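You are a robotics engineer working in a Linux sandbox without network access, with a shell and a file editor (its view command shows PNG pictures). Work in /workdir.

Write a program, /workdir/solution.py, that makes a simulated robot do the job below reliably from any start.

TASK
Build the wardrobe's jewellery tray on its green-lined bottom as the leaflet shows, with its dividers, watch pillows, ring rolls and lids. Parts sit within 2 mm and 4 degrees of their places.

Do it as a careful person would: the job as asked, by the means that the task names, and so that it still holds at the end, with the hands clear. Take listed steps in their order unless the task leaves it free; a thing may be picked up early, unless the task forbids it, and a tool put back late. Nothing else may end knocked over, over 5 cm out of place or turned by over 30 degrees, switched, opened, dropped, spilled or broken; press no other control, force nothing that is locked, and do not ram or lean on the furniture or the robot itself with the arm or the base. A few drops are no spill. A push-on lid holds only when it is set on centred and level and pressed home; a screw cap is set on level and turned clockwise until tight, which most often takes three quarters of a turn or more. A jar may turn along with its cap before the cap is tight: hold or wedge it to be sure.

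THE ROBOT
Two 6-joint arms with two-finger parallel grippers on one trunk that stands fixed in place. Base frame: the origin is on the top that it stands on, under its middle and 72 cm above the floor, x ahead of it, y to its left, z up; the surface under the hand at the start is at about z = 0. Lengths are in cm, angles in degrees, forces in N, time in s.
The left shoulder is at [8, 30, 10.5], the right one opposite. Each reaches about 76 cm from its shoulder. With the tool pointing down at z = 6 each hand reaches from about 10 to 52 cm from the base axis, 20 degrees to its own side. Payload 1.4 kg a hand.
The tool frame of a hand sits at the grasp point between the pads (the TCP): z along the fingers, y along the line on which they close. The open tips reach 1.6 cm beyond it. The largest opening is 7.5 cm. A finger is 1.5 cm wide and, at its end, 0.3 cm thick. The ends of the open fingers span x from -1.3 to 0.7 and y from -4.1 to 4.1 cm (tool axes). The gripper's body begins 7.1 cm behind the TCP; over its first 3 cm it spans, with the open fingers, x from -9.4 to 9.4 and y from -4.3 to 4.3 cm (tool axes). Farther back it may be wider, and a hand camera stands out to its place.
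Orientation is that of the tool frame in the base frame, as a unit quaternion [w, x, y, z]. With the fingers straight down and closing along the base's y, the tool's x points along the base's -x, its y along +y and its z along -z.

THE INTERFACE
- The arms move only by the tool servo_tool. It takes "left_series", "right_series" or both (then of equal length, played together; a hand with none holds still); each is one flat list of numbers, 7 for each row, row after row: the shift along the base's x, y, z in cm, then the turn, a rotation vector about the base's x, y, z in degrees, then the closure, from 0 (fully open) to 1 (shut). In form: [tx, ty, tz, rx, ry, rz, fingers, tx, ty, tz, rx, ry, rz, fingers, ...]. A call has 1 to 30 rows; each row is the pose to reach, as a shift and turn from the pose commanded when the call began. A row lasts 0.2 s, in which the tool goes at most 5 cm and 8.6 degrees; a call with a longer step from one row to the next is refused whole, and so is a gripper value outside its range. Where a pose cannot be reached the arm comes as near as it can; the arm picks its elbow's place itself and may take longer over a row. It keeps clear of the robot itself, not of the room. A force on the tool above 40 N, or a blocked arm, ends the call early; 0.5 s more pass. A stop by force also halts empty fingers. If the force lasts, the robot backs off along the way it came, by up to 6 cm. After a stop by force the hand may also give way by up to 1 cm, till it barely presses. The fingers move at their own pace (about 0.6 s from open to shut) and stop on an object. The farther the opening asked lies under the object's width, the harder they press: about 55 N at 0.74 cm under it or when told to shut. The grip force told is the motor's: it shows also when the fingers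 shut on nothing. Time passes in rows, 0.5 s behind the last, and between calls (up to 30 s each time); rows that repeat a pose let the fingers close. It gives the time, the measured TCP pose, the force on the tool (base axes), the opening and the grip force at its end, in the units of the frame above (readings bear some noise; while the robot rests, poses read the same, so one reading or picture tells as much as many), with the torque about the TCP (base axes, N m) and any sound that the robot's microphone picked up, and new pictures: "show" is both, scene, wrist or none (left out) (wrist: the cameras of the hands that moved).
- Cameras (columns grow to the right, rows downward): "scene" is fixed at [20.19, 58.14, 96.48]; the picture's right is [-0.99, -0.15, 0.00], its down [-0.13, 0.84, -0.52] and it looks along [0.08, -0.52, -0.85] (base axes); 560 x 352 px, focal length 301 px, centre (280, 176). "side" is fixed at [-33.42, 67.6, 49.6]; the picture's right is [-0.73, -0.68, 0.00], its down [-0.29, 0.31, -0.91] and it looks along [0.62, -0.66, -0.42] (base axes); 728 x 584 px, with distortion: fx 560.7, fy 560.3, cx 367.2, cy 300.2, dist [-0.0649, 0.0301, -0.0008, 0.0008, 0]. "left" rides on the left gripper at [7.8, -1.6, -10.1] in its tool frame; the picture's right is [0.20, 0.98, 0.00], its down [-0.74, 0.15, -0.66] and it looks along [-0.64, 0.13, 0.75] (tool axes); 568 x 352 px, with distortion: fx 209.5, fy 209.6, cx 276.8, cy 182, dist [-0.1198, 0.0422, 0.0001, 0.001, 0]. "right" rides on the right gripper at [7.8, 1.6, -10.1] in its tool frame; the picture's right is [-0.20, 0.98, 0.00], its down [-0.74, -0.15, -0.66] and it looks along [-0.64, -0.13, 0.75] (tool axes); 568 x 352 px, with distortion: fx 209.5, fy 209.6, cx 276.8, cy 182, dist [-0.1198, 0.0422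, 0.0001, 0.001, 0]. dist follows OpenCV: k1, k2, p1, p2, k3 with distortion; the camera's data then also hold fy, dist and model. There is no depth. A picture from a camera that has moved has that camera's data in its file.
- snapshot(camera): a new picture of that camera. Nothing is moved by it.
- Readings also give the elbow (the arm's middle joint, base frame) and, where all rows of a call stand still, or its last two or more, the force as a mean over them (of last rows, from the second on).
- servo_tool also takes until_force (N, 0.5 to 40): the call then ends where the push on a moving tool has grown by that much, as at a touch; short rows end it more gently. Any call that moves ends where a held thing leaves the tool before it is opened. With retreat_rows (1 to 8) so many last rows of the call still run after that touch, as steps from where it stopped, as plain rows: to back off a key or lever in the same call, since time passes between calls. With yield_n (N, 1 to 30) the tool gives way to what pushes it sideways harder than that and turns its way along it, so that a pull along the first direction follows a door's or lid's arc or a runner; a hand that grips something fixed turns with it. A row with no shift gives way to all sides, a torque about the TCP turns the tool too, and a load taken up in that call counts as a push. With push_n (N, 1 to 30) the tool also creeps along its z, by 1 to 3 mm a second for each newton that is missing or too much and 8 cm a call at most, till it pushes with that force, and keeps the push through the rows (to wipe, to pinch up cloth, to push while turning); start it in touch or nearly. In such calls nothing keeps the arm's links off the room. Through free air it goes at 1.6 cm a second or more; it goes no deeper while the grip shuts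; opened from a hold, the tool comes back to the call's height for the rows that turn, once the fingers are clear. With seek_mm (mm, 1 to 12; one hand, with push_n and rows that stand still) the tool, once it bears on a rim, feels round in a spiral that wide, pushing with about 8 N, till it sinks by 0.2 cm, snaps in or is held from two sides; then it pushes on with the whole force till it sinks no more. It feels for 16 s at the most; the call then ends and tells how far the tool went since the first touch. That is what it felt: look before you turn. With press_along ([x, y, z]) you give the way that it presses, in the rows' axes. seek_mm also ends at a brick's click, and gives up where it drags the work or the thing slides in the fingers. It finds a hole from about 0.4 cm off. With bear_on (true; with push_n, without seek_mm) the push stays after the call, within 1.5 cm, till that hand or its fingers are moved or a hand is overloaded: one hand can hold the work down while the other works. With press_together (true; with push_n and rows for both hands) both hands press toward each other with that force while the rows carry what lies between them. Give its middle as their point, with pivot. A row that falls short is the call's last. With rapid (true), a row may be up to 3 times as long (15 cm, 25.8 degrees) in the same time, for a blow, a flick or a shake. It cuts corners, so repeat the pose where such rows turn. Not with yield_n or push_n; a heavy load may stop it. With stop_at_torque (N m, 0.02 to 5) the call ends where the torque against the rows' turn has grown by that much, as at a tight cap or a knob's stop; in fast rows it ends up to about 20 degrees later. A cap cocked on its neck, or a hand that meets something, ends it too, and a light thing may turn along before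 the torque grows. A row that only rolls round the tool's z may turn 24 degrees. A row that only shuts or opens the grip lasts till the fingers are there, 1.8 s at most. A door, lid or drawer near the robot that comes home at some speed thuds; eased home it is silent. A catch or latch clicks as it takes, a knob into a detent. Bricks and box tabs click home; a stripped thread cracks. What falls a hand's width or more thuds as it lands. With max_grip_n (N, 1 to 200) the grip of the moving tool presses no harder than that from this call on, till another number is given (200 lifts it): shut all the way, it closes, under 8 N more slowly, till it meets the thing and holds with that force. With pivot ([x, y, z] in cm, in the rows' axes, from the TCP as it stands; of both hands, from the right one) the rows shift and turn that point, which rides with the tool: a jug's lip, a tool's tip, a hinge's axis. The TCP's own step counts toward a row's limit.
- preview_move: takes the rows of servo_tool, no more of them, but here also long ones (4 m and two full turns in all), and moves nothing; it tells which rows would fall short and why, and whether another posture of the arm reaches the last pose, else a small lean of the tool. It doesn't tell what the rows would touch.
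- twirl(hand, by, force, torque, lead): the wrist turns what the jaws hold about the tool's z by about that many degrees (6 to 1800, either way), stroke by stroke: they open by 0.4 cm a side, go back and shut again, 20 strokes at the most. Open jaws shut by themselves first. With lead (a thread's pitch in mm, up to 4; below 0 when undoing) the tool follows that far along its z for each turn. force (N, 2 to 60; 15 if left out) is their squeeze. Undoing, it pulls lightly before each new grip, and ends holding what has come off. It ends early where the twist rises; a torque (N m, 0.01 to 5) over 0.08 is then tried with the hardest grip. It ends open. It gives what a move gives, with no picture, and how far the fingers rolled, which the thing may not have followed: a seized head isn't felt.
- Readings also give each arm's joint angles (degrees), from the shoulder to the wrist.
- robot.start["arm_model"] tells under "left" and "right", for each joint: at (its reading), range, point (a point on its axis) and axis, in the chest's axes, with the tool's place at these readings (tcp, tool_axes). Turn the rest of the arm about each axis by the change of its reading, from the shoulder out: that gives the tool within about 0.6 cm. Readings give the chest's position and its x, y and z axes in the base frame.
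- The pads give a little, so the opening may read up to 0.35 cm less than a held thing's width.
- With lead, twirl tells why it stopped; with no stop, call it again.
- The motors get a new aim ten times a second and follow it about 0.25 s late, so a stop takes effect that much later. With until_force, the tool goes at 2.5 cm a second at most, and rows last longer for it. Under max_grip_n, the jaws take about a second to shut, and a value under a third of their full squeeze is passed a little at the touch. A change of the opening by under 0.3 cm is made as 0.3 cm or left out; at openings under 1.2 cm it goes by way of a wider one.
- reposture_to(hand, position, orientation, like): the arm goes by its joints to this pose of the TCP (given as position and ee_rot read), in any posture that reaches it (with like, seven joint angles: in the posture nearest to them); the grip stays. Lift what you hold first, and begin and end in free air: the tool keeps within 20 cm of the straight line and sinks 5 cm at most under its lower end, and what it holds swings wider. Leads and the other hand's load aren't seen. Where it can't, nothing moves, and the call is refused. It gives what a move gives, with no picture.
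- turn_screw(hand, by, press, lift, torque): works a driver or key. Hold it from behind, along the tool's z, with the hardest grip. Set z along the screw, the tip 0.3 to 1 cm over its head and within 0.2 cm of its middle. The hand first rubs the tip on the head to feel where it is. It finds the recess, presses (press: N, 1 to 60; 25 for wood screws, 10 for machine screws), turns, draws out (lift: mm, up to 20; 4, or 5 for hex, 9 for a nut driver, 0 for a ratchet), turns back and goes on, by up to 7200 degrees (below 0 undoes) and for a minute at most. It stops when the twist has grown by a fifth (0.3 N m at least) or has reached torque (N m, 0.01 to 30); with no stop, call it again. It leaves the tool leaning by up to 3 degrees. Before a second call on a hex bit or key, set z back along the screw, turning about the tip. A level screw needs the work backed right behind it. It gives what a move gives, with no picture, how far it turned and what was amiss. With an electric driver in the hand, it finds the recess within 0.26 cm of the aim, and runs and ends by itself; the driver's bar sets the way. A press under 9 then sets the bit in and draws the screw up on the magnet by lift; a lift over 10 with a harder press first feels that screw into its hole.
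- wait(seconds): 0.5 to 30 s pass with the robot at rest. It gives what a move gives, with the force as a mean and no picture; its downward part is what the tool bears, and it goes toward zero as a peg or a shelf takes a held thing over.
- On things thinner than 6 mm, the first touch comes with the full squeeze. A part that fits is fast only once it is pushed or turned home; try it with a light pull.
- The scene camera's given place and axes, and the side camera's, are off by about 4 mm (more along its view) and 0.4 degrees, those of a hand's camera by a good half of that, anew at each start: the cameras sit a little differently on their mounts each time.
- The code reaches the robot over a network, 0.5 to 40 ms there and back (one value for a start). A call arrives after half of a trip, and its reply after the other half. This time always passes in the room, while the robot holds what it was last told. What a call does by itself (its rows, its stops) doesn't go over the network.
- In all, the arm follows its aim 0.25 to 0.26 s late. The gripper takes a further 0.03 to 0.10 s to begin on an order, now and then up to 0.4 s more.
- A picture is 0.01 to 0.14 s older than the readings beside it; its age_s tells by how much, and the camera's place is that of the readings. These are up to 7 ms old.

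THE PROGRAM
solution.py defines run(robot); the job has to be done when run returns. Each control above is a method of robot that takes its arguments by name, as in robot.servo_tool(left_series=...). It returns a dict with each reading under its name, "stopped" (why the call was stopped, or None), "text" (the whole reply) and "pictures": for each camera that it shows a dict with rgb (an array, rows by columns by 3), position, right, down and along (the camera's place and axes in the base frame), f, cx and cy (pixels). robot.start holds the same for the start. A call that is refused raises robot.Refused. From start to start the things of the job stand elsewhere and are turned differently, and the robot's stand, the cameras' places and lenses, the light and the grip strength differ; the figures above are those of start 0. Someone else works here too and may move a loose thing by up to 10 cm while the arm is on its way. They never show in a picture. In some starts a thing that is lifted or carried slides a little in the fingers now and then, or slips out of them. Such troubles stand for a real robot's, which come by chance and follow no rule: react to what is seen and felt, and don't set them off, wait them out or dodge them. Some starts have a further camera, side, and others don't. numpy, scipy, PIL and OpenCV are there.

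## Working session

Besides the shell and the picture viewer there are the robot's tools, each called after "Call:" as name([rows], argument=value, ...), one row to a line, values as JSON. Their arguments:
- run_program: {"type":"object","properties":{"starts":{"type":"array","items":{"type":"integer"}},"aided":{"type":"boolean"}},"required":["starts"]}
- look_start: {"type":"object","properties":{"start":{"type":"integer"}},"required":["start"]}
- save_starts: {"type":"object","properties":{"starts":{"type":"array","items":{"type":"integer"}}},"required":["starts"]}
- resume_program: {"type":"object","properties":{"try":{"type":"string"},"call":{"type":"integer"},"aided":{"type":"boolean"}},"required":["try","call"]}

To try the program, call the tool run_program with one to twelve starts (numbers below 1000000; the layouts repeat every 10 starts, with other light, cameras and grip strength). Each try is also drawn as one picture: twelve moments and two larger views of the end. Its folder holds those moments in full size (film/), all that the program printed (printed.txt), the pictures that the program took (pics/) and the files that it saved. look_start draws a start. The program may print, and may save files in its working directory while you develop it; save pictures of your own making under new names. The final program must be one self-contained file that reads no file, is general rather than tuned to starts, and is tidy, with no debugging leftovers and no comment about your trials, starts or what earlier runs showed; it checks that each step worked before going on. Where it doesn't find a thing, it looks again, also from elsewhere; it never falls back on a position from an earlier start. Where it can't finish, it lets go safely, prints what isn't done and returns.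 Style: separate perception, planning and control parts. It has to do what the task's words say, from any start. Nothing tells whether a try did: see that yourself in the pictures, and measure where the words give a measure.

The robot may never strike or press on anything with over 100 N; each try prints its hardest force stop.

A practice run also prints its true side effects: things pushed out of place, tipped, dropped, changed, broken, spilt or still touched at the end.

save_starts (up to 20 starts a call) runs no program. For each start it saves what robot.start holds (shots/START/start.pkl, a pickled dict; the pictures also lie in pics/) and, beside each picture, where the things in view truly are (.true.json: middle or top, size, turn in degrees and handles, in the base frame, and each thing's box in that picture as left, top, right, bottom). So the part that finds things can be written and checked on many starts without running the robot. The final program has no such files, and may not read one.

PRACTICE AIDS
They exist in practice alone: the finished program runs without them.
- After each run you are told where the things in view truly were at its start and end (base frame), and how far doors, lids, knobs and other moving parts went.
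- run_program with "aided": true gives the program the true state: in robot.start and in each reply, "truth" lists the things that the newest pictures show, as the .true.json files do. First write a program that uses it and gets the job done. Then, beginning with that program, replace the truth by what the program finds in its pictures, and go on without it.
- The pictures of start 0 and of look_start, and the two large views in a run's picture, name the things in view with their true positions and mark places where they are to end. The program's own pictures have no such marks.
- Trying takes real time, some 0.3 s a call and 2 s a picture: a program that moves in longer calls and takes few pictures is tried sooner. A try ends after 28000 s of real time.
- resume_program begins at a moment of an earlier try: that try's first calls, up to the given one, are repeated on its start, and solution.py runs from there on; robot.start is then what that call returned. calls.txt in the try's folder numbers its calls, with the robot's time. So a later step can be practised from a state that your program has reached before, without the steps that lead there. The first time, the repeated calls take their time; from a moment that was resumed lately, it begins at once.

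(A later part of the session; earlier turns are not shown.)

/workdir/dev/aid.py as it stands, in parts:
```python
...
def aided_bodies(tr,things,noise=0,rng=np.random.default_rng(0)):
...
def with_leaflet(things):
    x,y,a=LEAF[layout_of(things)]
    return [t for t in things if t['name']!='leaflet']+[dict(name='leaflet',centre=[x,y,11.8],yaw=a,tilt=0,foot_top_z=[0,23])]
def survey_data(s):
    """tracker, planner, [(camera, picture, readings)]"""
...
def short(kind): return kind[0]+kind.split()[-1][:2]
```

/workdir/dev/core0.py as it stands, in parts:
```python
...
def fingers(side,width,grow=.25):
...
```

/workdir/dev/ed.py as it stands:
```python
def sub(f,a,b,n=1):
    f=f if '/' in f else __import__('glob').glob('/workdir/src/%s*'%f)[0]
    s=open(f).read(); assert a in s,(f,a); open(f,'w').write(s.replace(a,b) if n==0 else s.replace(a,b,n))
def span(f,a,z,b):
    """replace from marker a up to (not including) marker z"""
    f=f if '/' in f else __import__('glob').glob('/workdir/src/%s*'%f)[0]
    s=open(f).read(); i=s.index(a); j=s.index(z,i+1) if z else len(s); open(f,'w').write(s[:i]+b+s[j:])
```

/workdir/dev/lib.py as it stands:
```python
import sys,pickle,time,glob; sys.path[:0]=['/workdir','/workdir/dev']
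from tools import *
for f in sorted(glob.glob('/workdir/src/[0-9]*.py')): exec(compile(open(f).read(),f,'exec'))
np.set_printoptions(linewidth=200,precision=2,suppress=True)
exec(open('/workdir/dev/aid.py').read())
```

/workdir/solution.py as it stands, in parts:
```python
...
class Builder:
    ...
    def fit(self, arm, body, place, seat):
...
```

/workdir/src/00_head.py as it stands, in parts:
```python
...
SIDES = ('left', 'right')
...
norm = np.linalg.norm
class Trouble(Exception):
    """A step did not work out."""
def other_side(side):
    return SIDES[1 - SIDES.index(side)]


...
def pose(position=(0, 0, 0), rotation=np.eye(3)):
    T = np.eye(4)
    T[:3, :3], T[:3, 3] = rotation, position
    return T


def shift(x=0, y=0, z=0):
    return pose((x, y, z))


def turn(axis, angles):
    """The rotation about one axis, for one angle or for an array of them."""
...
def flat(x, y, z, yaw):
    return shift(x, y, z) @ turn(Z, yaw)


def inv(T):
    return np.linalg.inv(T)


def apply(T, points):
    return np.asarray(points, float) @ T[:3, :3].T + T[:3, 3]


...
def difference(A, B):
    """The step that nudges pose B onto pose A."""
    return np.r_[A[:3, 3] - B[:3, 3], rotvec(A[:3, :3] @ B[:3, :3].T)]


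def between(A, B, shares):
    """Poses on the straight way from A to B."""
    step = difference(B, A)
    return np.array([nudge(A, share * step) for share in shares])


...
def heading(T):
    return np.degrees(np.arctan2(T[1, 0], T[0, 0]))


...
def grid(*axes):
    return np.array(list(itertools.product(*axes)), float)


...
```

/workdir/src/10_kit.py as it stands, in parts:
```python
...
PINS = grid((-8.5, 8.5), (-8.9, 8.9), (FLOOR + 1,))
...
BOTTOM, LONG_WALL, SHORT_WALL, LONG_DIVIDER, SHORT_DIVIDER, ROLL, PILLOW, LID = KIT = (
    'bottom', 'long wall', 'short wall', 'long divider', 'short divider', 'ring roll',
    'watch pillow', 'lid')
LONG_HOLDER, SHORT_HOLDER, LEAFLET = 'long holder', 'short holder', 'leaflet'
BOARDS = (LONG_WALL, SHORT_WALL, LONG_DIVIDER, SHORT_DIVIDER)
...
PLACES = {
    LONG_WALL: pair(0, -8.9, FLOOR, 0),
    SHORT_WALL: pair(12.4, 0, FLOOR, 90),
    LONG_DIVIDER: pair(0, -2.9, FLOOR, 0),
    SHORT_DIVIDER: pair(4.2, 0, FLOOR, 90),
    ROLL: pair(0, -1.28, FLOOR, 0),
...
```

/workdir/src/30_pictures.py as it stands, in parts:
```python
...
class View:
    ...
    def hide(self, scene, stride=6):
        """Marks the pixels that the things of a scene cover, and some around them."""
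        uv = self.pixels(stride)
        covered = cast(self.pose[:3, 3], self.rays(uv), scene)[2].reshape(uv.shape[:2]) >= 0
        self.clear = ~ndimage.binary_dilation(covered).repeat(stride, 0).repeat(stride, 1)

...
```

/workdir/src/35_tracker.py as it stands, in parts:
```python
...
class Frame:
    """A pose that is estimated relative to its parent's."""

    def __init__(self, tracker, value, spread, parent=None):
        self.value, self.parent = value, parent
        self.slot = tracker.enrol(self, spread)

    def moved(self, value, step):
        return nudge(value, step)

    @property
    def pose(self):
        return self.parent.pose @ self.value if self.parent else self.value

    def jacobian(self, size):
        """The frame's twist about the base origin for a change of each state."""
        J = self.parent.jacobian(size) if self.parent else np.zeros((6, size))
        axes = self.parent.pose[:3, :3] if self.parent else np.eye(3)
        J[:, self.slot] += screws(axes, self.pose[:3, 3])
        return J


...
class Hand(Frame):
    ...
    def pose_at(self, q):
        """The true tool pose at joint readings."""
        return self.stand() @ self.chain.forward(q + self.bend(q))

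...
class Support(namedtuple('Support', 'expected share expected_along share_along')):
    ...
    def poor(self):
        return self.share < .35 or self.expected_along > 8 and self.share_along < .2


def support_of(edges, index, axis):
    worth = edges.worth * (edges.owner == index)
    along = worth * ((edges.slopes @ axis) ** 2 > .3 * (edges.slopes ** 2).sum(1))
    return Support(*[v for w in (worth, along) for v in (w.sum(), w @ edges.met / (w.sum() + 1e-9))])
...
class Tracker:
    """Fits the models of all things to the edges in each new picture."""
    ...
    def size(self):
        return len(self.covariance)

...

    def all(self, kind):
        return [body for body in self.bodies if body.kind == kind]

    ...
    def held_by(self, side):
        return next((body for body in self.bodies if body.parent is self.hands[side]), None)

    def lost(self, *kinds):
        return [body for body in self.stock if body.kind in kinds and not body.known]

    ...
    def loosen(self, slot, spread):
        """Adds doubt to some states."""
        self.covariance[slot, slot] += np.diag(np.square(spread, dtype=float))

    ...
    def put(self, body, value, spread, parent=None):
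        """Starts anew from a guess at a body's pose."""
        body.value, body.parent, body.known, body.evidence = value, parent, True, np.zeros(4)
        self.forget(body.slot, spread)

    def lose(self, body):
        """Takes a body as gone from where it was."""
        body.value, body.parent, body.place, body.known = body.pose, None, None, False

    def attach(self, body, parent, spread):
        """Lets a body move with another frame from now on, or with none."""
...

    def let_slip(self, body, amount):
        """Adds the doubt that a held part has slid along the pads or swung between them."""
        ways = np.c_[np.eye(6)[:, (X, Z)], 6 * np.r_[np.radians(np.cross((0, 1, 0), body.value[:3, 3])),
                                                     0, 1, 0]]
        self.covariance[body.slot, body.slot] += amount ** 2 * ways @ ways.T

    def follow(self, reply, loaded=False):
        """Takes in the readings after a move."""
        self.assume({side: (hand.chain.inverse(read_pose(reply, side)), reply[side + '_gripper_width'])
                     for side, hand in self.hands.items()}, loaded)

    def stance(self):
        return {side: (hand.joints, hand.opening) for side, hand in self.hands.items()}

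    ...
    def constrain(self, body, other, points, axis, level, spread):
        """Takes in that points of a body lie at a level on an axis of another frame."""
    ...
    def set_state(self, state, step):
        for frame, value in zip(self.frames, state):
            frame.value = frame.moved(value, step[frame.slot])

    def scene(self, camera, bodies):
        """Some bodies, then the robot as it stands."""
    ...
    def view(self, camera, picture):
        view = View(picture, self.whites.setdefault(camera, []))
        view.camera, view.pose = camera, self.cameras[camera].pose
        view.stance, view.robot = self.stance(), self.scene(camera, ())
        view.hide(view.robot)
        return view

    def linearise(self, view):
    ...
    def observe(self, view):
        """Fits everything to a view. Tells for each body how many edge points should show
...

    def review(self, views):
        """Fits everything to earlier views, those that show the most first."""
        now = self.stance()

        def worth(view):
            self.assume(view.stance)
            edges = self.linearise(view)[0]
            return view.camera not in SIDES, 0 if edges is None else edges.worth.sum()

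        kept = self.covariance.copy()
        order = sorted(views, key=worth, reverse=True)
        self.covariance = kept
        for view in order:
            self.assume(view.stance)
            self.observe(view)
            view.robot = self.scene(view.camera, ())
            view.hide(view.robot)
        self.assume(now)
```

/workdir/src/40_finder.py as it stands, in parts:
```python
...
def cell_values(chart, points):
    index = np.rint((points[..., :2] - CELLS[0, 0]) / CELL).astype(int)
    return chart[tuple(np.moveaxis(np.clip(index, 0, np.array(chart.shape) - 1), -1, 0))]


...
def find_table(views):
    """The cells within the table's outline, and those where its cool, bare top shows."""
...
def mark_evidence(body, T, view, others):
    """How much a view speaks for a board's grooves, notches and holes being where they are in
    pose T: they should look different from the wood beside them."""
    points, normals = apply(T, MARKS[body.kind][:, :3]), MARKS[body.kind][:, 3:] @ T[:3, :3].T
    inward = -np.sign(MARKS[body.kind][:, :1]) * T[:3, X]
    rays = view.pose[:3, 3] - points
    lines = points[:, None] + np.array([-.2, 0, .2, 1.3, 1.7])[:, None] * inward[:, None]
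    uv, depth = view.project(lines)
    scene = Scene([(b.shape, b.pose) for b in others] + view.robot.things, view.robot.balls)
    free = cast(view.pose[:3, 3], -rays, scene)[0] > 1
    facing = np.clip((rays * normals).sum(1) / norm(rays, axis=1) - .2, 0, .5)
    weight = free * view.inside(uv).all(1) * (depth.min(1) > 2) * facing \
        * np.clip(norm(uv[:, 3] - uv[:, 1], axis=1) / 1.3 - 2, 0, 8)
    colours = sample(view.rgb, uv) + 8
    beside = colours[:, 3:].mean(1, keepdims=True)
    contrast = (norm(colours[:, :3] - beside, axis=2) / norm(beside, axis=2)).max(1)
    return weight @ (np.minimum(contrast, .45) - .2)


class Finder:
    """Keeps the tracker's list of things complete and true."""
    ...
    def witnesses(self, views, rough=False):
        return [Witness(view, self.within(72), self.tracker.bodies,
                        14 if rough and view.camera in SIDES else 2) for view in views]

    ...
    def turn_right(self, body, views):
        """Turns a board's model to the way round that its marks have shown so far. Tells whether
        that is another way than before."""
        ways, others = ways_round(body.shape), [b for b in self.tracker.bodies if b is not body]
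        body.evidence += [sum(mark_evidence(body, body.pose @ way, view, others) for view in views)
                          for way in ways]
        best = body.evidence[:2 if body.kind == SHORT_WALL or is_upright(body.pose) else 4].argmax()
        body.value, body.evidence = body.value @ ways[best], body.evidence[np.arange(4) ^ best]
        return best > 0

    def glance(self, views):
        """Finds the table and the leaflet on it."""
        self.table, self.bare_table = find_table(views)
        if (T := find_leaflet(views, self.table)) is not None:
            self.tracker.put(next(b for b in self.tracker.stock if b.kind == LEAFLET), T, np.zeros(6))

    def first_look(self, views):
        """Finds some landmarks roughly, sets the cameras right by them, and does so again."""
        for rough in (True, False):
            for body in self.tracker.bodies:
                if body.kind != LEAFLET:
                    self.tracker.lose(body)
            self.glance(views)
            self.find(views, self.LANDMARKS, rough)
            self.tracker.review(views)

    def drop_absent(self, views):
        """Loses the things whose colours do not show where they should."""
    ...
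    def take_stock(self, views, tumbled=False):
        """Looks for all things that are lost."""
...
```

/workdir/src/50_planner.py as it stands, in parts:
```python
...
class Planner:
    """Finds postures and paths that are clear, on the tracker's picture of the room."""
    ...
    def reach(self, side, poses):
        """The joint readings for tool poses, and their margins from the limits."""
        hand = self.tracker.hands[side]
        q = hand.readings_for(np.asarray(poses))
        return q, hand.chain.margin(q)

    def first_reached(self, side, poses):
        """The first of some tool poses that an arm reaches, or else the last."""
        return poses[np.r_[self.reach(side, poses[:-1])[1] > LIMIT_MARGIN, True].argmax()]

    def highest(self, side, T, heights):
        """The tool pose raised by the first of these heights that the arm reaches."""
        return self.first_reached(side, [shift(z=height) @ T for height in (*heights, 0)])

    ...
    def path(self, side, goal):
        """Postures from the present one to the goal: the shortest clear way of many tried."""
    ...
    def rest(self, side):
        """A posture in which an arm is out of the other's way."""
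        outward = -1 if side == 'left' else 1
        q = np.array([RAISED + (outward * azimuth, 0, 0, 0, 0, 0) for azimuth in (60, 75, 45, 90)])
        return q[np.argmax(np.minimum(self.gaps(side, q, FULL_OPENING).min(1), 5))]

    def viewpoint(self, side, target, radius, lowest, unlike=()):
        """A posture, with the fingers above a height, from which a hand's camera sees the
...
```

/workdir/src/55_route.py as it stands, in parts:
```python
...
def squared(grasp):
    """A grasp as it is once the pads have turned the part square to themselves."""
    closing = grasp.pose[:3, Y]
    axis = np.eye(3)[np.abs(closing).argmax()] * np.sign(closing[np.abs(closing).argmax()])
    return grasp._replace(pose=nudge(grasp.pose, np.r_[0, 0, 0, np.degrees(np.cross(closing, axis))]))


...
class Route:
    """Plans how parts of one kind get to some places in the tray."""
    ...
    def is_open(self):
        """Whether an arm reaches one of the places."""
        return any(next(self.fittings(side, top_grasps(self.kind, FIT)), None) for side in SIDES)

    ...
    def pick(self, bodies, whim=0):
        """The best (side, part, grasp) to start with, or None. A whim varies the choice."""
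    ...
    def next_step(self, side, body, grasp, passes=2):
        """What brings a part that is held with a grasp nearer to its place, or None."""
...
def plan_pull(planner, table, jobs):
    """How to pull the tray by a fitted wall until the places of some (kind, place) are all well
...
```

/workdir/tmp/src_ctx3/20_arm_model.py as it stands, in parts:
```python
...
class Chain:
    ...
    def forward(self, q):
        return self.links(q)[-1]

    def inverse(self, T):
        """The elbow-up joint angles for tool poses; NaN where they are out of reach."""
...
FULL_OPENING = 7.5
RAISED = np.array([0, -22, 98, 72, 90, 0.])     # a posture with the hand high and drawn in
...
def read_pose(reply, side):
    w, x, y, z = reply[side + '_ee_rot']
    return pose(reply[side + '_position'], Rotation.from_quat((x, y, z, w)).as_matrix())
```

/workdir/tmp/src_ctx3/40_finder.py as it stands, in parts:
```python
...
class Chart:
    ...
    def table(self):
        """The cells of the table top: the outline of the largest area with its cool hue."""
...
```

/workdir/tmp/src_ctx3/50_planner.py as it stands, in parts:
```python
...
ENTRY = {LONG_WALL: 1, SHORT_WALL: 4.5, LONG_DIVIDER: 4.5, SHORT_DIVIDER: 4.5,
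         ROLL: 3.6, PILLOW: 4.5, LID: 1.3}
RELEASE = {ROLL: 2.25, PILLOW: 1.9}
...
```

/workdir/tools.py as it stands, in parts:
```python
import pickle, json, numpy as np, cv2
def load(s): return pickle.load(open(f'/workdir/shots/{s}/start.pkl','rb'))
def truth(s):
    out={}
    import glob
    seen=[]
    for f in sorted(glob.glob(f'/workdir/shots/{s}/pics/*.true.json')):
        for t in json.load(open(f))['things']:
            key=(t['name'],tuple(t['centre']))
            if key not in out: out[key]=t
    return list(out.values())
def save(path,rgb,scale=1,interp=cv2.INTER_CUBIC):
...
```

```bash
cd /workdir && python - <<'E'
exec(open('dev/ed.py').read())
# tracker: held things hide, refit
span('35','    def let_slip(','    def follow(','''    def unsettle(self, body, amount):
        """Adds the doubt that a thing has moved: where it rests, or along the pads that hold it."""
        if body.is_held:
            swing = np.r_[np.radians(np.cross((0, 1, 0), body.value[:3, 3])), 0, 1, 0]
            ways = np.c_[np.eye(6)[:, (X, Z)], 6 * swing]
            self.covariance[body.slot, body.slot] += amount ** 2 * ways @ ways.T
        else:
            level = (1, 1, 1, 5, 5, 5) if body.parent else (1, 1, .05, .7, .7, 6)
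            self.loosen(body.slot, amount * np.array(level))

''')
sub('35','''    @property
    def middle(self):
        return apply(self.pose, self.shape.middle)
''','''    @property
    def middle(self):
        return apply(self.pose, self.shape.middle)

    @property
    def is_held(self):
        return isinstance(self.parent, Hand)
''')
sub('35','''    def all(self, kind):''','''    @property
    def resting(self):
        return [body for body in self.bodies if not body.is_held]

    def all(self, kind):''')
sub('35','''        view.camera, view.pose = camera, self.cameras[camera].pose
        view.stance, view.robot = self.stance(), self.scene(camera, ())
        view.hide(view.robot)
        return view
''','''        view.camera, view.pose, view.stance = camera, self.cameras[camera].pose, self.stance()
        self.mask(view)
        return view

    def mask(self, view):
        """Marks what the robot and its loads hide in a view."""
        view.robot = self.scene(view.camera, [body for body in self.bodies if body.is_held])
        view.hide(view.robot)
''')
sub('35','''            view.robot = self.scene(view.camera, ())
            view.hide(view.robot)
''','''            self.mask(view)
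''')
sub('35','''    def review(self, views):''','''    def refit(self, view, body, amounts):
        """Fits everything to a view, granting that one body has moved by ever greater amounts
        for as long as it fits badly. Keeps the least amount that fits about as well as any."""
        state, prior, fits = self.state(), self.covariance, []
        for amount in amounts:
            self.set_state(state, np.zeros(self.size))
            self.covariance = prior.copy()
            self.unsettle(body, amount)
            support = self.observe(view)
            fits.append((support[body].share - .08 * len(fits), self.state(), self.covariance, support))
            if support[body].good:
                break
        _, state, self.covariance, support = max(fits, key=lambda fit: fit[0])
        self.set_state(state, np.zeros(self.size))
        view.pose = self.cameras[view.camera].pose
        return support

    def review(self, views):''')
sub('35','''        return self.share < .35 or self.expected_along > 8 and self.share_along < .2
''','''        return self.share < .35 or self.expected_along > 8 and self.share_along < .2

    @property
    def good(self):
        return self.share > .7 and (self.expected_along < 8 or self.share_along > .45)
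''')
sub('40','-rays, scene)[0] > 1\n','-rays, scene)[0] > .98\n')
sub('40','self.within(72), self.tracker.bodies,','self.within(72), self.tracker.resting,')
sub('40','''        for body in self.tracker.bodies:
            agreeing, area''','''        for body in self.tracker.resting:
            agreeing, area''')
sub('40','''body.kind != LEAFLET and not isinstance(body.parent, Hand) \\
                    and agreeing''','''body.kind != LEAFLET and agreeing''')
sub('40','[b for b in self.tracker.bodies if b is not body]','[b for b in self.tracker.resting if b is not body]')
sub('50','''        for body in self.tracker.bodies:
            if body not in skip and not isinstance(body.parent, Hand):''','''        for body in self.tracker.resting:
            if body not in skip:''')
E
cat > src/60_arm.py <<'E'


# ======================================================================================
# Control: one arm
# ======================================================================================

ROW_SHIFT, ROW_TURN = 4.3, 7.5      # the longest step from one row to the next
GRIP_FORCE = {ROLL: 12, PILLOW: 12}

# Shaking the joints by this much from row to row frees them from their friction.
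SHAKE = np.array([.6, 1.4, -1.4, .9, .8, .8])


def row_lengths(poses, start):
    """How far poses are from a start, in longest rows."""
    turns = Rotation.from_matrix(poses[:, :3, :3] @ start[:3, :3].T).magnitude()
    return np.maximum(norm(poses[:, :3, 3] - start[:3, 3], axis=1) / ROW_SHIFT,
                      np.degrees(turns) / ROW_TURN)


def snapshot(robot, tracker, camera):
    return tracker.view(camera, robot.snapshot(camera=camera)['pictures'][camera])


class Arm:
    """Moves a tool to where it truly has to be, grips, and looks through its camera."""

    def __init__(self, robot, planner, side):
        self.robot, self.planner, self.side = robot, planner, side
        self.tracker, self.hand = planner.tracker, planner.tracker.hands[side]
        self.commanded, self.opening = read_pose(robot.start, side), self.hand.opening
        self.grasp = self.taken_from = None

    @property
    def load(self):
        return self.tracker.held_by(self.side)

    def posture(self):
        """The posture last commanded."""
        return self.hand.chain.inverse(self.commanded)

    def aim(self):
        """The true pose that the last command stands for."""
        return self.hand.pose_at(self.posture())

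    def play(self, postures, touching=False, **options):
        """Runs through postures, a row for each or more where it takes that."""
        poses, last = [], self.commanded
        for T in self.hand.chain.forward(np.clip(postures, *(self.hand.chain.limits + (.2, -.2)).T)):
            count = int(row_lengths(T[None], last)[0] - 1e-3) + 1
            poses += list(between(last, T, np.linspace(0, 1, count + 1)[1:]))
            last = T
        closure = float(np.clip(1 - self.opening / FULL_OPENING, 0, 1))
        while poses:
            steps = np.array([difference(T, self.commanded) for T in poses[:30]])
            steps = steps[np.cumsum(norm(steps[:, 3:], axis=1) > 120) == 0]
            rows = np.c_[steps, np.full(len(steps), closure)].ravel().tolist()
            reply = self.robot.servo_tool(**{self.side + '_series': rows}, show='none', **options)
            self.tracker.follow(reply, touching)
            self.commanded, poses = poses[len(steps) - 1], poses[len(steps):]
            if reply['stopped'] or 'out of reach' in reply['text']:
                self.commanded = read_pose(reply, self.side)
                raise Trouble(f'the {self.side} arm was stopped: {reply["stopped"] or "out of reach"}')

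    def postures_for(self, poses):
        q, margin = self.planner.reach(self.side, np.asarray(poses))
        if margin.min() < -.8:
            raise Trouble(f'the {self.side} arm does not reach')
        return q

    def travel(self, goal):
        """Goes to a posture by a clear way."""
        way = self.planner.path(self.side, goal)
        poses, last, stops = self.hand.chain.forward(way), self.commanded, []
        while not stops or stops[-1] < len(way) - 1:
            first = stops[-1] + 1 if stops else 0
            pace = min(1, .3 + .25 * len(stops), .3 + .06 * (len(way) - first))
            within = np.cumsum(row_lengths(poses[first:], last) > pace) == 0
            stops.append(first + max(0, within.sum() - 1))
            last = poses[stops[-1]]
        self.play(way[stops])

    def travel_over(self, T, heights):
        """Goes by a clear way to above a pose, by the first of some heights that it reaches."""
        self.travel(self.postures_for(self.planner.highest(self.side, T, heights)))

    def is_parked(self):
        return np.abs(self.hand.joints - self.planner.rest(self.side)).max() < 5

    def park(self):
        if not self.is_parked():
            self.travel(self.planner.rest(self.side))

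    def lead(self, poses, touching=True):
        """Leads the tool through poses, a row for each, with the joints shaken loose."""
        q = self.postures_for(poses)
        swings = np.linspace(*(.7, .4) if touching else (1, .25), len(q)) * (-1) ** np.arange(len(q))
        self.play(np.vstack([q + np.outer(swings, SHAKE), q[-1]]), touching)

    def ease_to(self, T, pace=.8, rows_to_settle=1, touching=False):
        """Goes straight to a pose, by so many cm a row."""
        step = difference(T, self.aim())
        count = 1 + int(max(norm(step[:3]), norm(step[3:]) / 4) / pace)
        shares = np.r_[np.linspace(0, 1, count + 1)[1:], np.ones(rows_to_settle)]
        self.lead(between(self.aim(), T, shares), touching)

    def settle_at(self, T):
        """Comes to rest at a pose in free air; later commands make up for how far it fell short."""
        self.ease_to(T, rows_to_settle=8)
        self.commanded = self.hand.chain.forward(.4 * self.posture() + .6 * self.hand.joints)

    def lift(self, heights=(7, 6, 5, 3.5, 2.2)):
        self.ease_to(self.planner.highest(self.side, self.aim(), heights))

    def withdraw(self, distance):
        """Draws the fingers back along themselves, as far as the arm allows."""
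        self.ease_to(self.planner.first_reached(self.side, [
            self.aim() @ shift(z=-share * distance) for share in (1, .8, .6, .4, 0)]))

    def grip(self, opening, **options):
        self.opening = min(opening, FULL_OPENING)
        self.play([self.posture()] * 4, **options)

    def view(self):
        return snapshot(self.robot, self.tracker, self.side)

    def close_on(self, body, grasp):
        """Grips a part that is between the fingers."""
        soft = body.kind in GRIP_FORCE
        self.grip(0, max_grip_n=GRIP_FORCE.get(body.kind, 200))
        if abs(self.hand.opening - grasp.width + .15) > (.9 if soft else .35):
            raise Trouble(f'the fingers missed the {body.kind}')
        self.grasp, self.taken_from = grasp, body.pose

    def take_over(self, body):
        """Takes the gripped part as moving with the hand, and as lying square between the pads."""
        on_knob = body.kind == LID and self.grasp.use != PASS
        self.tracker.attach(body, self.hand, [.1, .5, .1, 5, 1, .5 if on_knob else 4])
        between_pads = [(0, 0, 0), (0, 0, 4)] if on_knob else \
            apply(squared(self.grasp).pose, [(0, 0, 2), (-4, 0, -2), (4, 0, -2)])
        self.tracker.constrain(body, self.hand, between_pads, Y, 0,
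                               .08 if body.kind in GRIP_FORCE else .015)
        body.place = None

    def is_empty(self):
        return self.hand.opening < self.grasp.width / 2

    def check_hold(self, slip=.25):
        """Looks how the part lies between the fingers now, where it may have slipped so far."""
        body = self.load
        if self.is_empty():
            raise Trouble(f'the {body.kind} has slipped out')
        support = self.tracker.refit(self.view(), body, (slip, .5, 1.5))
        if support[body].poor:
            raise Trouble(f'the {body.kind} has shifted in the fingers')
        return support

    def let_go(self, parent, spare):
        """Opens the fingers by so much; the part then stays with another frame, or with none."""
        self.tracker.attach(self.load, parent, [.1, .1, .2, 1, 1, 1])
        self.grip(self.hand.opening + spare)

    def get_clear(self):
        """Gets out of whatever the hand was at, with its part if it still has it."""
        self.grip(self.opening)
        if self.load and self.is_empty():
            self.tracker.lose(self.load)
        if not self.load and self.opening == 0:
            self.grip(self.hand.opening + 1)
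        if self.load:
            self.lift()
        elif not self.is_parked():
            self.withdraw(4)
E
cat > src/65_fitting.py <<'E'


# ======================================================================================
# Control: leading a held part into its seat
# ======================================================================================

# The boards whose grooves take the ends of a board.
MATES = {SHORT_WALL: LONG_WALL, LONG_DIVIDER: SHORT_WALL, SHORT_DIVIDER: LONG_WALL}


class Fitting:
    """What fitting a board and fitting a block have in common."""

    def __init__(self, arm, seat):
        self.arm, self.seat, self.tracker = arm, seat, arm.tracker
        self.body, self.entry = arm.load, ENTRY[arm.load.kind]

    def arrive(self, T):
        """Carries the part over the tray and makes sure that the tray is still there."""
        self.arm.travel_over(T, (2, 1))
        self.tracker.unsettle(self.tracker.tray, .1)
        support = self.arm.check_hold()
        seen = [support[body] for body in support if self.tracker.tray in (body, body.parent)]
        if sum(s.expected * (s.share - .35) for s in seen) < 0:
            raise Trouble('the tray is not where it was')

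    def hover(self, tool, times):
        for _ in range(times):
            self.arm.settle_at(tool())
            self.arm.check_hold(.02)

    def push(self, poses):
        self.arm.lead(poses)
        self.arm.check_hold(.05)

    def repeat(self, attempt, times):
        """Makes ever bolder attempts until one works."""
        if not any(attempt(boldness) for boldness in range(times)):
            raise Trouble(f'the {self.body.kind} does not go in')

    def finish(self):
        """Lets the part go and looks whether it stays in its seat."""
        arm, body, tray = self.arm, self.body, self.tracker.tray
        arm.ease_to(arm.hand.pose, rows_to_settle=3, touching=True)
        arm.let_go(tray, 1)
        if body.kind in RELEASE:
            self.tracker.put(body, self.seat, [.1, .1, .3, 3, 3, 2], tray)
        body.place = self.seat
        arm.withdraw(4)
        if self.tracker.refit(arm.view(), body, (.05, .4, 1))[body].poor:
            self.tracker.lose(body)
        if not is_seated(body):
            body.place = None
            raise Trouble(f'the {body.kind} does not sit in its place')


def is_seated(body):
    if body.place is None:
        return False
    error = difference(body.value @ pose(body.shape.middle), body.place @ pose(body.shape.middle))
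    return norm(error[:3]) < .35 and norm(error[3:]) < 6


class BoardFitting(Fitting):
    """Starts the end of a board that the camera sees, then the other, and pushes it home."""

    def __init__(self, arm, seat):
        super().__init__(arm, seat)
        on_pins = self.body.kind == LONG_WALL
        self.near = np.sign(self.body.value[X, X])
        self.half = PINS[-1, X] if on_pins else self.body.shape.size[X] / 2
        self.short, self.long = (0, 0) if on_pins else (-.15, .05)

    def target(self):
        """The seat in the base frame, moved to where the grooves for it have come to be."""
        seat = self.seat
        mates = [b for b in self.tracker.all(MATES.get(self.body.kind)) if b.place is not None]
        if mates:
            ends = apply(seat, grid((-self.half, self.half), (0,), (self.entry,)))
            mates = [min(mates, key=lambda b: norm(b.place[:3, 3] - end)) for end in ends]
            a, b = (apply(mate.value @ inv(mate.place), end) for mate, end in zip(mates, ends))
            seat = flat(*(a + b)[:2] / 2, seat[Z, 3], np.degrees(np.arctan2(*(b - a)[1::-1])))
        return self.tracker.tray.pose @ seat

    def tool(self, depths, along=0, across=(0, 0)):
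        """The tool's pose at which the near and the far end are so deep in, and so far aside."""
        tilt, yaw = (np.degrees(np.arcsin(self.near * (a - b) / 2 / self.half))
                     for a, b in (depths, across))
        part = shift(self.near * (self.half + along), across[0], self.entry - depths[0]) \
            @ turn(Z, yaw) @ turn(Y, tilt) @ shift(-self.near * self.half)
        return self.target() @ part @ inv(self.body.value)

    def depths(self):
        """How deep the near and the far end are in."""
        ends = grid((self.near * self.half, -self.near * self.half), (0,), (0,))
        return self.entry - apply(inv(self.target()) @ self.body.pose, ends)[:, Z]

    def start_near_end(self, boldness):
        self.hover(lambda: self.tool((-.5, -1.5), self.short), 1 + (boldness == 0))
        t = np.linspace(0, 1, 24)
        sway = (.06 + .04 * boldness) * np.sin(4 * np.pi * t) * (t > .2)
        depth = np.interp(t, (0, .2, 1), (-.5, .1, .75))
        self.push([self.tool((d, d - 1), self.short, (s, s)) for d, s in zip(depth, sway)])
        return self.depths()[0] > .25

    def start_far_end(self, boldness):
        t = np.linspace(0, 1, 28)
        sway = (.1 + .06 * boldness) * np.sin(4 * np.pi * t) * (t > .2)
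        depth = np.interp(t, (0, .2, .35, 1), (-.4, -.4, .1, .8))
        along = np.interp(t, (0, .15, .7, 1), (self.short, self.long, self.long, 0))
        self.push([self.tool((.7, d), a, (0, s)) for d, s, a in zip(depth, sway, along)])
        return self.depths().min() > .25

    def push_home(self, boldness):
        beyond = self.entry + .7 + .4 * boldness
        depth = np.r_[np.linspace(self.depths().min(), beyond, 6 + int(4 * self.entry)), [beyond] * 4]
        self.push([self.tool((d, d)) for d in depth])
        return self.depths().min() > self.entry - .15 - .04 * boldness

    def run(self):
        self.arrive(self.tool((-1.3, -2.3), self.short))
        self.repeat(self.start_near_end, 5)
        self.repeat(self.start_far_end, 5)
        self.repeat(self.push_home, 4)
        self.finish()


class BlockFitting(Fitting):
    """Lowers a cushion or a lid into its cell, circling slightly."""

    def tool(self, height, x=0, y=0):
        return self.tracker.tray.pose @ self.seat @ shift(x, y, height) @ inv(self.body.value)

    def height(self):
        """How far the highest corner of the part's underside is above its seat."""
        corners = self.body.shape.corners()[::2]
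        return apply(inv(self.tracker.tray.pose @ self.seat) @ self.body.pose, corners)[:, Z].max()

    def lower(self, boldness):
        release = RELEASE.get(self.body.kind)
        self.hover(lambda: self.tool(self.entry + .5), 1 + (boldness == 0))
        t = np.linspace(0, 1, 28)
        circle = (.04 + .04 * boldness) * np.sin(np.pi * t) * np.exp(8j * np.pi * t)
        heights = np.interp(t, (0, .9), (self.entry + .5, (release or -.1) - .3))
        self.push([self.tool(h, c.real, c.imag) for h, c in zip(heights, circle)])
        return self.height() < (release + .75 if release else .22)

    def run(self):
        self.arrive(self.tool(self.entry + 1.3))
        self.repeat(self.lower, 5)
        self.finish()
E
cat > src/70_job.py <<'E'


# ======================================================================================
# Control: looking around
# ======================================================================================

# Points on the robot's left whose surroundings, with those on its right, cover the arms' reach.
LOOKOUTS = np.array([(14, 54, 0), (40, 42, 0), (42, 12, 0), (14, 12, 0)], float)


class Scout:
    """Moves the cameras about for the finder."""

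    def __init__(self, robot, planner, arms):
        self.robot, self.planner, self.arms = robot, planner, arms
        self.tracker, self.finder = planner.tracker, Finder(planner.tracker)
        self.visited = []

    def fixed_views(self):
        for arm in self.arms.values():
            arm.park()
        return [snapshot(self.robot, self.tracker, camera)
                for camera in self.tracker.cameras if camera not in SIDES]

    def tour(self, targets, radius, lowest):
        """A view of each point, by the nearer hand and from where it has not lately looked."""
        views = []
        for target in targets:
            side = SIDES[int(target[Y] < 0)]
            self.arms[other_side(side)].park()
            self.arms[side].travel(self.planner.viewpoint(side, target, radius, lowest, self.visited))
            views.append(self.arms[side].view())
            self.visited = self.visited[-11:] + [views[-1].pose[:3, 3]]
        return views

    def tour_of_table(self):
        targets = np.vstack([LOOKOUTS, LOOKOUTS * (1, -1, 1)])
        on_table = cell_values(ndimage.binary_dilation(self.finder.table, iterations=20), targets)
        return self.tour(targets[on_table], 12, 18)

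    def survey(self):
        """Finds everything for the first time."""
        views = [self.tracker.view(*item) for item in self.robot.start['pictures'].items()]
        for arm in self.arms.values():
            arm.travel(np.r_[arm.hand.joints[0], RAISED[1:]])
        views += self.fixed_views()
        self.finder.glance(views)
        views += self.tour_of_table()
        self.finder.first_look(views)
        self.finder.take_stock(views)

    def search(self, point):
        """Finds out what has changed around a point, and looks elsewhere for what is gone."""
        views = self.tour([point * (1, 1, 0)] * 3, 11, 14) + self.fixed_views()
        self.finder.drop_absent(views)
        self.finder.take_stock(views, tumbled=True)
        if self.tracker.lost(*KIT):
            views += self.tour_of_table()
            self.finder.drop_absent(views)
            self.finder.take_stock(views, tumbled=True)


# ======================================================================================
# Control: the job
# ======================================================================================

MOST_STEPS, MOST_TROUBLES = 120, 25


class Builder:
    """Does, step by step, whatever brings the tray nearer to being done."""

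    def __init__(self, robot):
        self.robot, self.tracker = robot, Tracker(robot.start)
        self.planner = Planner(self.tracker)
        self.arms = {side: Arm(robot, self.planner, side) for side in SIDES}
        self.scout = Scout(robot, self.planner, self.arms)
        self.finder = self.scout.finder
        self.focus, self.troubles, self.setbacks, self.upset = self.tracker.tray, 0, 0, False

    def jobs(self):
        """The kinds and places that are still empty, in the leaflet's order."""
        return [(kind, place) for kind, places in PLACES.items() for place in places
                if not any(body.place is not None and norm((body.place - place)[:3, 3]) < .1
                           for body in self.tracker.all(kind))]

    def route(self, kind):
        places = [place for wanted, place in self.jobs() if wanted == kind]
        return Route(self.planner, self.finder.bare_table, kind, places)

    def confirm(self, arm, body, amounts):
        """Makes sure that a part is where it is thought to be. Tells whether it also lies the
        way round that it was thought to."""
        view = arm.view()
        if self.tracker.refit(view, body, amounts)[body].poor:
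            raise Trouble(f'the {body.kind} is not where it was')
        return not (body.kind in BOARDS and body.parent is not self.tracker.tray
                    and self.finder.turn_right(body, [view]))

    def reach_for(self, arm, body, grasp):
        """Brings the open fingers round a part, unless it proves to lie another way round."""
        arm.opening, self.focus = grasp.opening, body
        before = grasp.pose @ shift(z=-5 if body.is_held else -grasp.depth)
        arm.travel_over(body.pose @ before, () if body.is_held else (5, 3.5, 2, 1))
        if not self.confirm(arm, body, (.05, .4) if body.parent else (.4, 1.2)):
            return False
        for goal, tolerance in ((before, .4), (grasp.pose, .15)):
            for _ in range(3):
                arm.settle_at(body.pose @ goal)
                if not self.confirm(arm, body, (.02, .4)):
                    arm.withdraw(4)
                    return False
                if norm((inv(arm.hand.pose) @ body.pose @ goal)[:2, 3]) < tolerance:
                    break
        return True

    def take(self, side, body, grasp):
        arm = self.arms[side]
        self.arms[other_side(side)].park()
        if self.reach_for(arm, body, grasp):
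            arm.close_on(body, grasp)
            arm.take_over(body)
            arm.lift()
            arm.check_hold()

    def stand(self, arm, spot):
        """Sets a held part down on the table."""
        body = arm.load
        arm.travel_over(spot @ inv(body.value), (5, 3.5, 2.2))
        arm.check_hold()
        arm.settle_at(shift(z=.8) @ spot @ inv(body.value))
        arm.check_hold(.02)
        arm.ease_to(shift(z=-.4) @ spot @ inv(body.value), .3, 4, touching=True)
        arm.let_go(None, arm.grasp.opening - arm.grasp.width)
        self.tracker.constrain(body, None, apply(inv(spot), apply(spot, (0, 0, 0)) * (1, 1, 0) + 3 * np.array([(1, 0, 0), (-1, 1, 0), (-1, -1, 0)])), Z, 0, .05)
        arm.withdraw(arm.grasp.depth + 1)
        self.confirm(arm, body, (.1, .5))

    def hand_over(self, giver, offer, grasp):
        body, taker = giver.load, self.arms[other_side(giver.side)]
        giver.travel_over(offer @ inv(body.value), ())
        giver.settle_at(giver.aim())
        giver.check_hold()
        if self.reach_for(taker, body, grasp):
            taker.close_on(body, grasp)
            taker.take_over(body)
            giver.grip(giver.grasp.opening)
            giver.withdraw(5)
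            taker.check_hold()

    def put_aside(self, arm):
        """Sets a held part down wherever there is room."""
        body = arm.load
        spot = self.route(body.kind).spot(arm.side, body, arm.grasp._replace(pose=inv(body.value)), True)
        self.stand(arm, arm.taken_from if spot is None else spot)

    def advance(self, arm, kind):
        """Brings a held part one step nearer to its place."""
        body = arm.load
        self.arms[other_side(arm.side)].park()
        step = body.kind == kind and self.setbacks % 3 < 2 and self.route(kind).next_step(
            arm.side, body, arm.grasp._replace(pose=inv(body.value)))
        if not step:
            self.put_aside(arm)
        elif step.action == STAND:
            self.stand(arm, step.pose)
        elif step.action == PASS:
            self.hand_over(arm, step.pose, step.grasp)
        else:
            (BoardFitting if kind in BOARDS else BlockFitting)(arm, step.pose).run()
            self.setbacks = 0

    def pull_tray(self):
        """Pulls the tray by one of its walls to where the arms reach its empty places."""
        plan = plan_pull(self.planner, self.finder.table, self.jobs()) \
            or plan_pull(self.planner, self.finder.table, self.jobs()[:1])
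        if not plan:
            raise Trouble('the tray is out of reach')
        side, wall, grasp, step = plan
        arm, tray = self.arms[side], self.tracker.tray
        self.arms[other_side(side)].park()
        self.reach_for(arm, wall, grasp)
        arm.close_on(wall, grasp)
        start, count = arm.aim(), 1 + int(norm(step) / 3)
        self.tracker.attach(tray, arm.hand, np.zeros(6))
        try:
            for share in np.linspace(0, 1, count + 1)[1:]:
                arm.ease_to(pose(share * step) @ start, .3, 3, touching=True)
                self.tracker.loosen(tray.slot, [.2, .2, .2, 1, 1, 1])
                self.confirm(arm, wall, (.03, .3))
        finally:
            arm.let_go(None, 1.5)
        arm.withdraw(4)
        self.confirm(arm, wall, (.03, .3))

    def recover(self):
        """Gets the hands clear and finds out how things lie now."""
        point = self.focus.middle if self.focus.known else self.tracker.tray.middle
        for arm in sorted(self.arms.values(), key=lambda arm: arm.load is not None):
            arm.get_clear()
        self.scout.search(point)
        self.upset = False

    def step(self):
        kind = self.jobs()[0][0]
        loaded = [arm for arm in self.arms.values() if arm.load]
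        loose = [body for body in self.tracker.all(kind) if body.place is None]
        if not self.tracker.tray.known or not (loaded or loose):
            raise Trouble(f'a {kind if self.tracker.tray.known else BOTTOM} is missing')
        if loaded:
            self.advance(loaded[0], kind)
        elif not self.route(kind).is_open():
            self.pull_tray()
        elif pick := self.route(kind).pick(loose, 2 * self.setbacks):
            self.take(*pick)
        else:
            raise Trouble(f'no {kind} is within reach')

    def build(self):
        for _ in range(MOST_STEPS):
            try:
                if self.upset:
                    self.recover()
                if not self.jobs():
                    return
                self.step()
            except Trouble as trouble:
                print(f'Trouble: {trouble}.')
                self.troubles, self.setbacks, self.upset = self.troubles + 1, self.setbacks + 1, True
                if self.troubles > MOST_TROUBLES:
                    return

    def clear_away(self):
        """Leaves the hands empty and out of the way."""
        for arm in self.arms.values():
            for action in (arm.get_clear, lambda: arm.load and self.put_aside(arm), arm.park):
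                try:
                    action()
                except Trouble as trouble:
                    print(f'Trouble: {trouble}.')


def run(robot):
    builder = Builder(robot)
    builder.scout.survey()
    builder.build()
    builder.clear_away()
    undone = [kind for kind, _ in builder.jobs()]
    print(f'Not in place: {", ".join(undone)}.' if undone else 'The tray is built.')
E
cat > dev/t10.py <<'E'
exec(open('/workdir/dev/lib.py').read())
def mock(tr,table,bare,label):
    pl=Planner(tr); t0=time.time(); out=[]
    for side in SIDES: tr.hands[side].joints=pl.rest(side)
    def go(side,T):
        q,m=pl.reach(side,T); h=tr.hands[side]; assert m>-.8,m; path=pl.path(side,q); h.joints=q
    def park(side):
        q=pl.rest(side); pl.path(side,q); tr.hands[side].joints=q
    def jobs(): return [(k,p) for k,ps in PLACES.items() for p in ps if not any(b.place is not None and norm((b.place-p)[:3,3])<.1 for b in tr.all(k))]
    def tag(side,g): return '%s%d'%(side[0].upper(),np.degrees(np.arccos(min(1,abs(g.pose[2,2 if g.use!=PASS else 1])))).round())
    held=None
    for it in range(70):
        if not jobs(): break
        kind=jobs()[0][0]; R=Route(pl,bare,kind,[p for k,p in jobs() if k==kind])
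        try:
            if held:
                side,body,g=held; h=tr.hands[side]; park(other_side(side)); st=R.next_step(side,body,g)
                if not st: out.append('NOSTEP'); break
                if st.action==FIT:
                    go(side,pl.highest(side,tr.tray.pose@shift(z=ENTRY[kind]+1.3)@st.pose@g.pose,(2,1))); body.parent=tr.tray; body.value=body.place=st.pose; held=None
                    h.joints=pl.reach(side,pl.first_reached(side,[body.pose@shift(z=RELEASE.get(kind,0))@g.pose@shift(z=-4*k) for k in (1,.8,.6,.4,0)]))[0]; h.opening=g.width+1
                elif st.action==STAND:
                    go(side,pl.highest(side,st.pose@g.pose,(5,3.5,2.2))); body.parent=None; body.value=st.pose; held=None; out[-1]+='>(%d,%d,%d)'%(*st.pose[:2,3],heading(st.pose))
                    h.joints=pl.reach(side,body.pose@g.pose@shift(z=-g.depth))[0]; h.opening=g.opening
                else:
                    go(side,st.pose@g.pose); h.opening=g.opening; o=other_side(side); h2=tr.hands[o]; h2.opening=st.grasp.opening; go(o,st.pose@st.grasp.pose@shift(z=-5))
                    h2.joints=pl.reach(o,st.pose@st.grasp.pose)[0]; body.parent=h2; body.value=inv(st.grasp.pose); h.joints=pl.reach(side,st.pose@g.pose@shift(z=-5))[0]; held=o,body,st.grasp; out[-1]+='>H'+tag(o,st.grasp)
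            elif not R.is_open():
                p=plan_pull(pl,table,jobs()) or plan_pull(pl,table,jobs()[:1])
                if not p: out.append('NOPULL '+kind); break
                tr.tray.value=pose(p[3])@tr.tray.value; out.append('PULL%s%s'%(p[0][0].upper(),p[3][:2]))
            else:
                p=R.pick([b for b in tr.all(kind) if b.place is None])
                if not p: out.append('NO '+kind); break
                side,body,g=p; h=tr.hands[side]; park(other_side(side)); h.opening=g.opening; T=body.pose@g.pose
                go(side,pl.highest(side,T@shift(z=-g.depth),(5,3.5,2,1))); h.joints=pl.reach(side,pl.highest(side,T,(7,6,5,3.5,2.2)))[0]
                out.append('%s:%s'%(short(kind),tag(side,g))); g=squared(g); body.parent=h; body.value=inv(g.pose); h.opening=g.width; held=side,body,g
        except Trouble as e: out.append(str(e)); break
    print(label,'%.0fs'%(time.time()-t0),'OK' if not jobs() else 'FAIL',*out,flush=True)
def surveyed(s):
    import os
    f='/workdir/tmp/table%d.pkl'%s
    if not os.path.exists(f):
        tr,pl,shots,things=survey_data(40+s); views=[]
        for c,p,r in shots: tr.follow(r); views.append(tr.view(c,p))
        pickle.dump(find_table(views),open(f,'wb'))
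    return pickle.load(open(f,'rb'))
if __name__=='__main__':
  for s in map(int,sys.argv[1:]):
    st=load(s); tr=Tracker(st); aided_bodies(tr,with_leaflet(truth(s)+truth(s+10)))
    mock(tr,*surveyed(s),s)
E
(python dev/t10.py 0 1 2 3 4 > tmp/f1.txt 2>&1 &  python dev/t10.py 5 6 7 8 9 > tmp/f2.txt 2>&1; wait); cat tmp/f1.txt tmp/f2.txt | cut -c1-520
```

```text
0 7s OK lwa:L0 lwa:L0 swa:R0 swa:R10 ldi:L0 ldi:L0 sdi:R0 sdi:R0 rro:R0 rro:R0 wpi:L10 wpi:L20 lli:R0 lli:R0
1 9s OK lwa:R0 lwa:R10 swa:R0 swa:R10 ldi:L0 ldi:R20 sdi:R0 sdi:R0 rro:R0 rro:R0 wpi:L16>(4,-11,3) wpi:R0 wpi:L25>(6,-10,65) wpi:R10 lli:R0 lli:R0
2 9s OK lwa:L0 lwa:L0 swa:L0 swa:R0 ldi:L0 ldi:L0 sdi:R20 sdi:R0>(8,-5,40) sdi:L0 rro:L0 rro:R20 wpi:L0 wpi:L21>(6,55,8) wpi:L0 lli:L0 lli:L30
3 7s OK lwa:R0 lwa:L30 swa:R0 swa:R0 ldi:R0 ldi:R0 sdi:R0 sdi:R0 rro:R0 rro:R10 wpi:R0 wpi:R40 lli:R0 lli:R0
4 21s OK lwa:L0 lwa:L0 swa:L0 PULLL[-5.5 -1.5] swa:L0>(42,46,116) swa:L30 ldi:L0 ldi:L0 sdi:L0 sdi:L10 rro:L30 rro:R0>(4,-9,18) rro:L0 wpi:L0 wpi:R20>(8,14,142) wpi:L10 lli:L0 lli:L30
5 9s OK lwa:L0 lwa:L0 swa:L10 swa:L10 ldi:L0 ldi:L0 sdi:L10 sdi:L20 rro:L10 rro:R10>(11,6,158) rro:L0 wpi:L0 wpi:L30 lli:L10 lli:R0>(13,2,-20) lli:L0
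6 15s OK lwa:L0 lwa:L0>HR0>(8,-16,146) lwa:L0 swa:L0 swa:L0 ldi:L0 ldi:L0 sdi:L0 sdi:L0 rro:L0 rro:R0>(7,8,163) rro:L0 wpi:L10 wpi:L10 lli:L0 lli:L0
7 8s OK lwa:L0 lwa:L0 swa:L0 swa:R0>(8,-13,19) swa:L30 ldi:L0 ldi:L0 sdi:L0 sdi:L10 rro:L0 rro:R0>(12,-2,-154) rro:L0 wpi:L10 wpi:L30>(11,55,10) wpi:L10 lli:L0 lli:L30
8 10s OK lwa:L0 lwa:L20 swa:L0 swa:L0 ldi:L0 ldi:L0 sdi:L0 sdi:L0 rro:R30 rro:R0>(10,2,118) rro:L0 wpi:L10 wpi:L34>(5,58,-126) wpi:L0 lli:L0 lli:R30
9 8s OK lwa:L0 lwa:L10 swa:L0 swa:L10 ldi:L0 ldi:L0 sdi:L10 sdi:L20 rro:R0>(10,0,-102) rro:L0 rro:R0>(9,5,138) rro:L0 wpi:L0 wpi:L10 lli:L0 lli:R20
```

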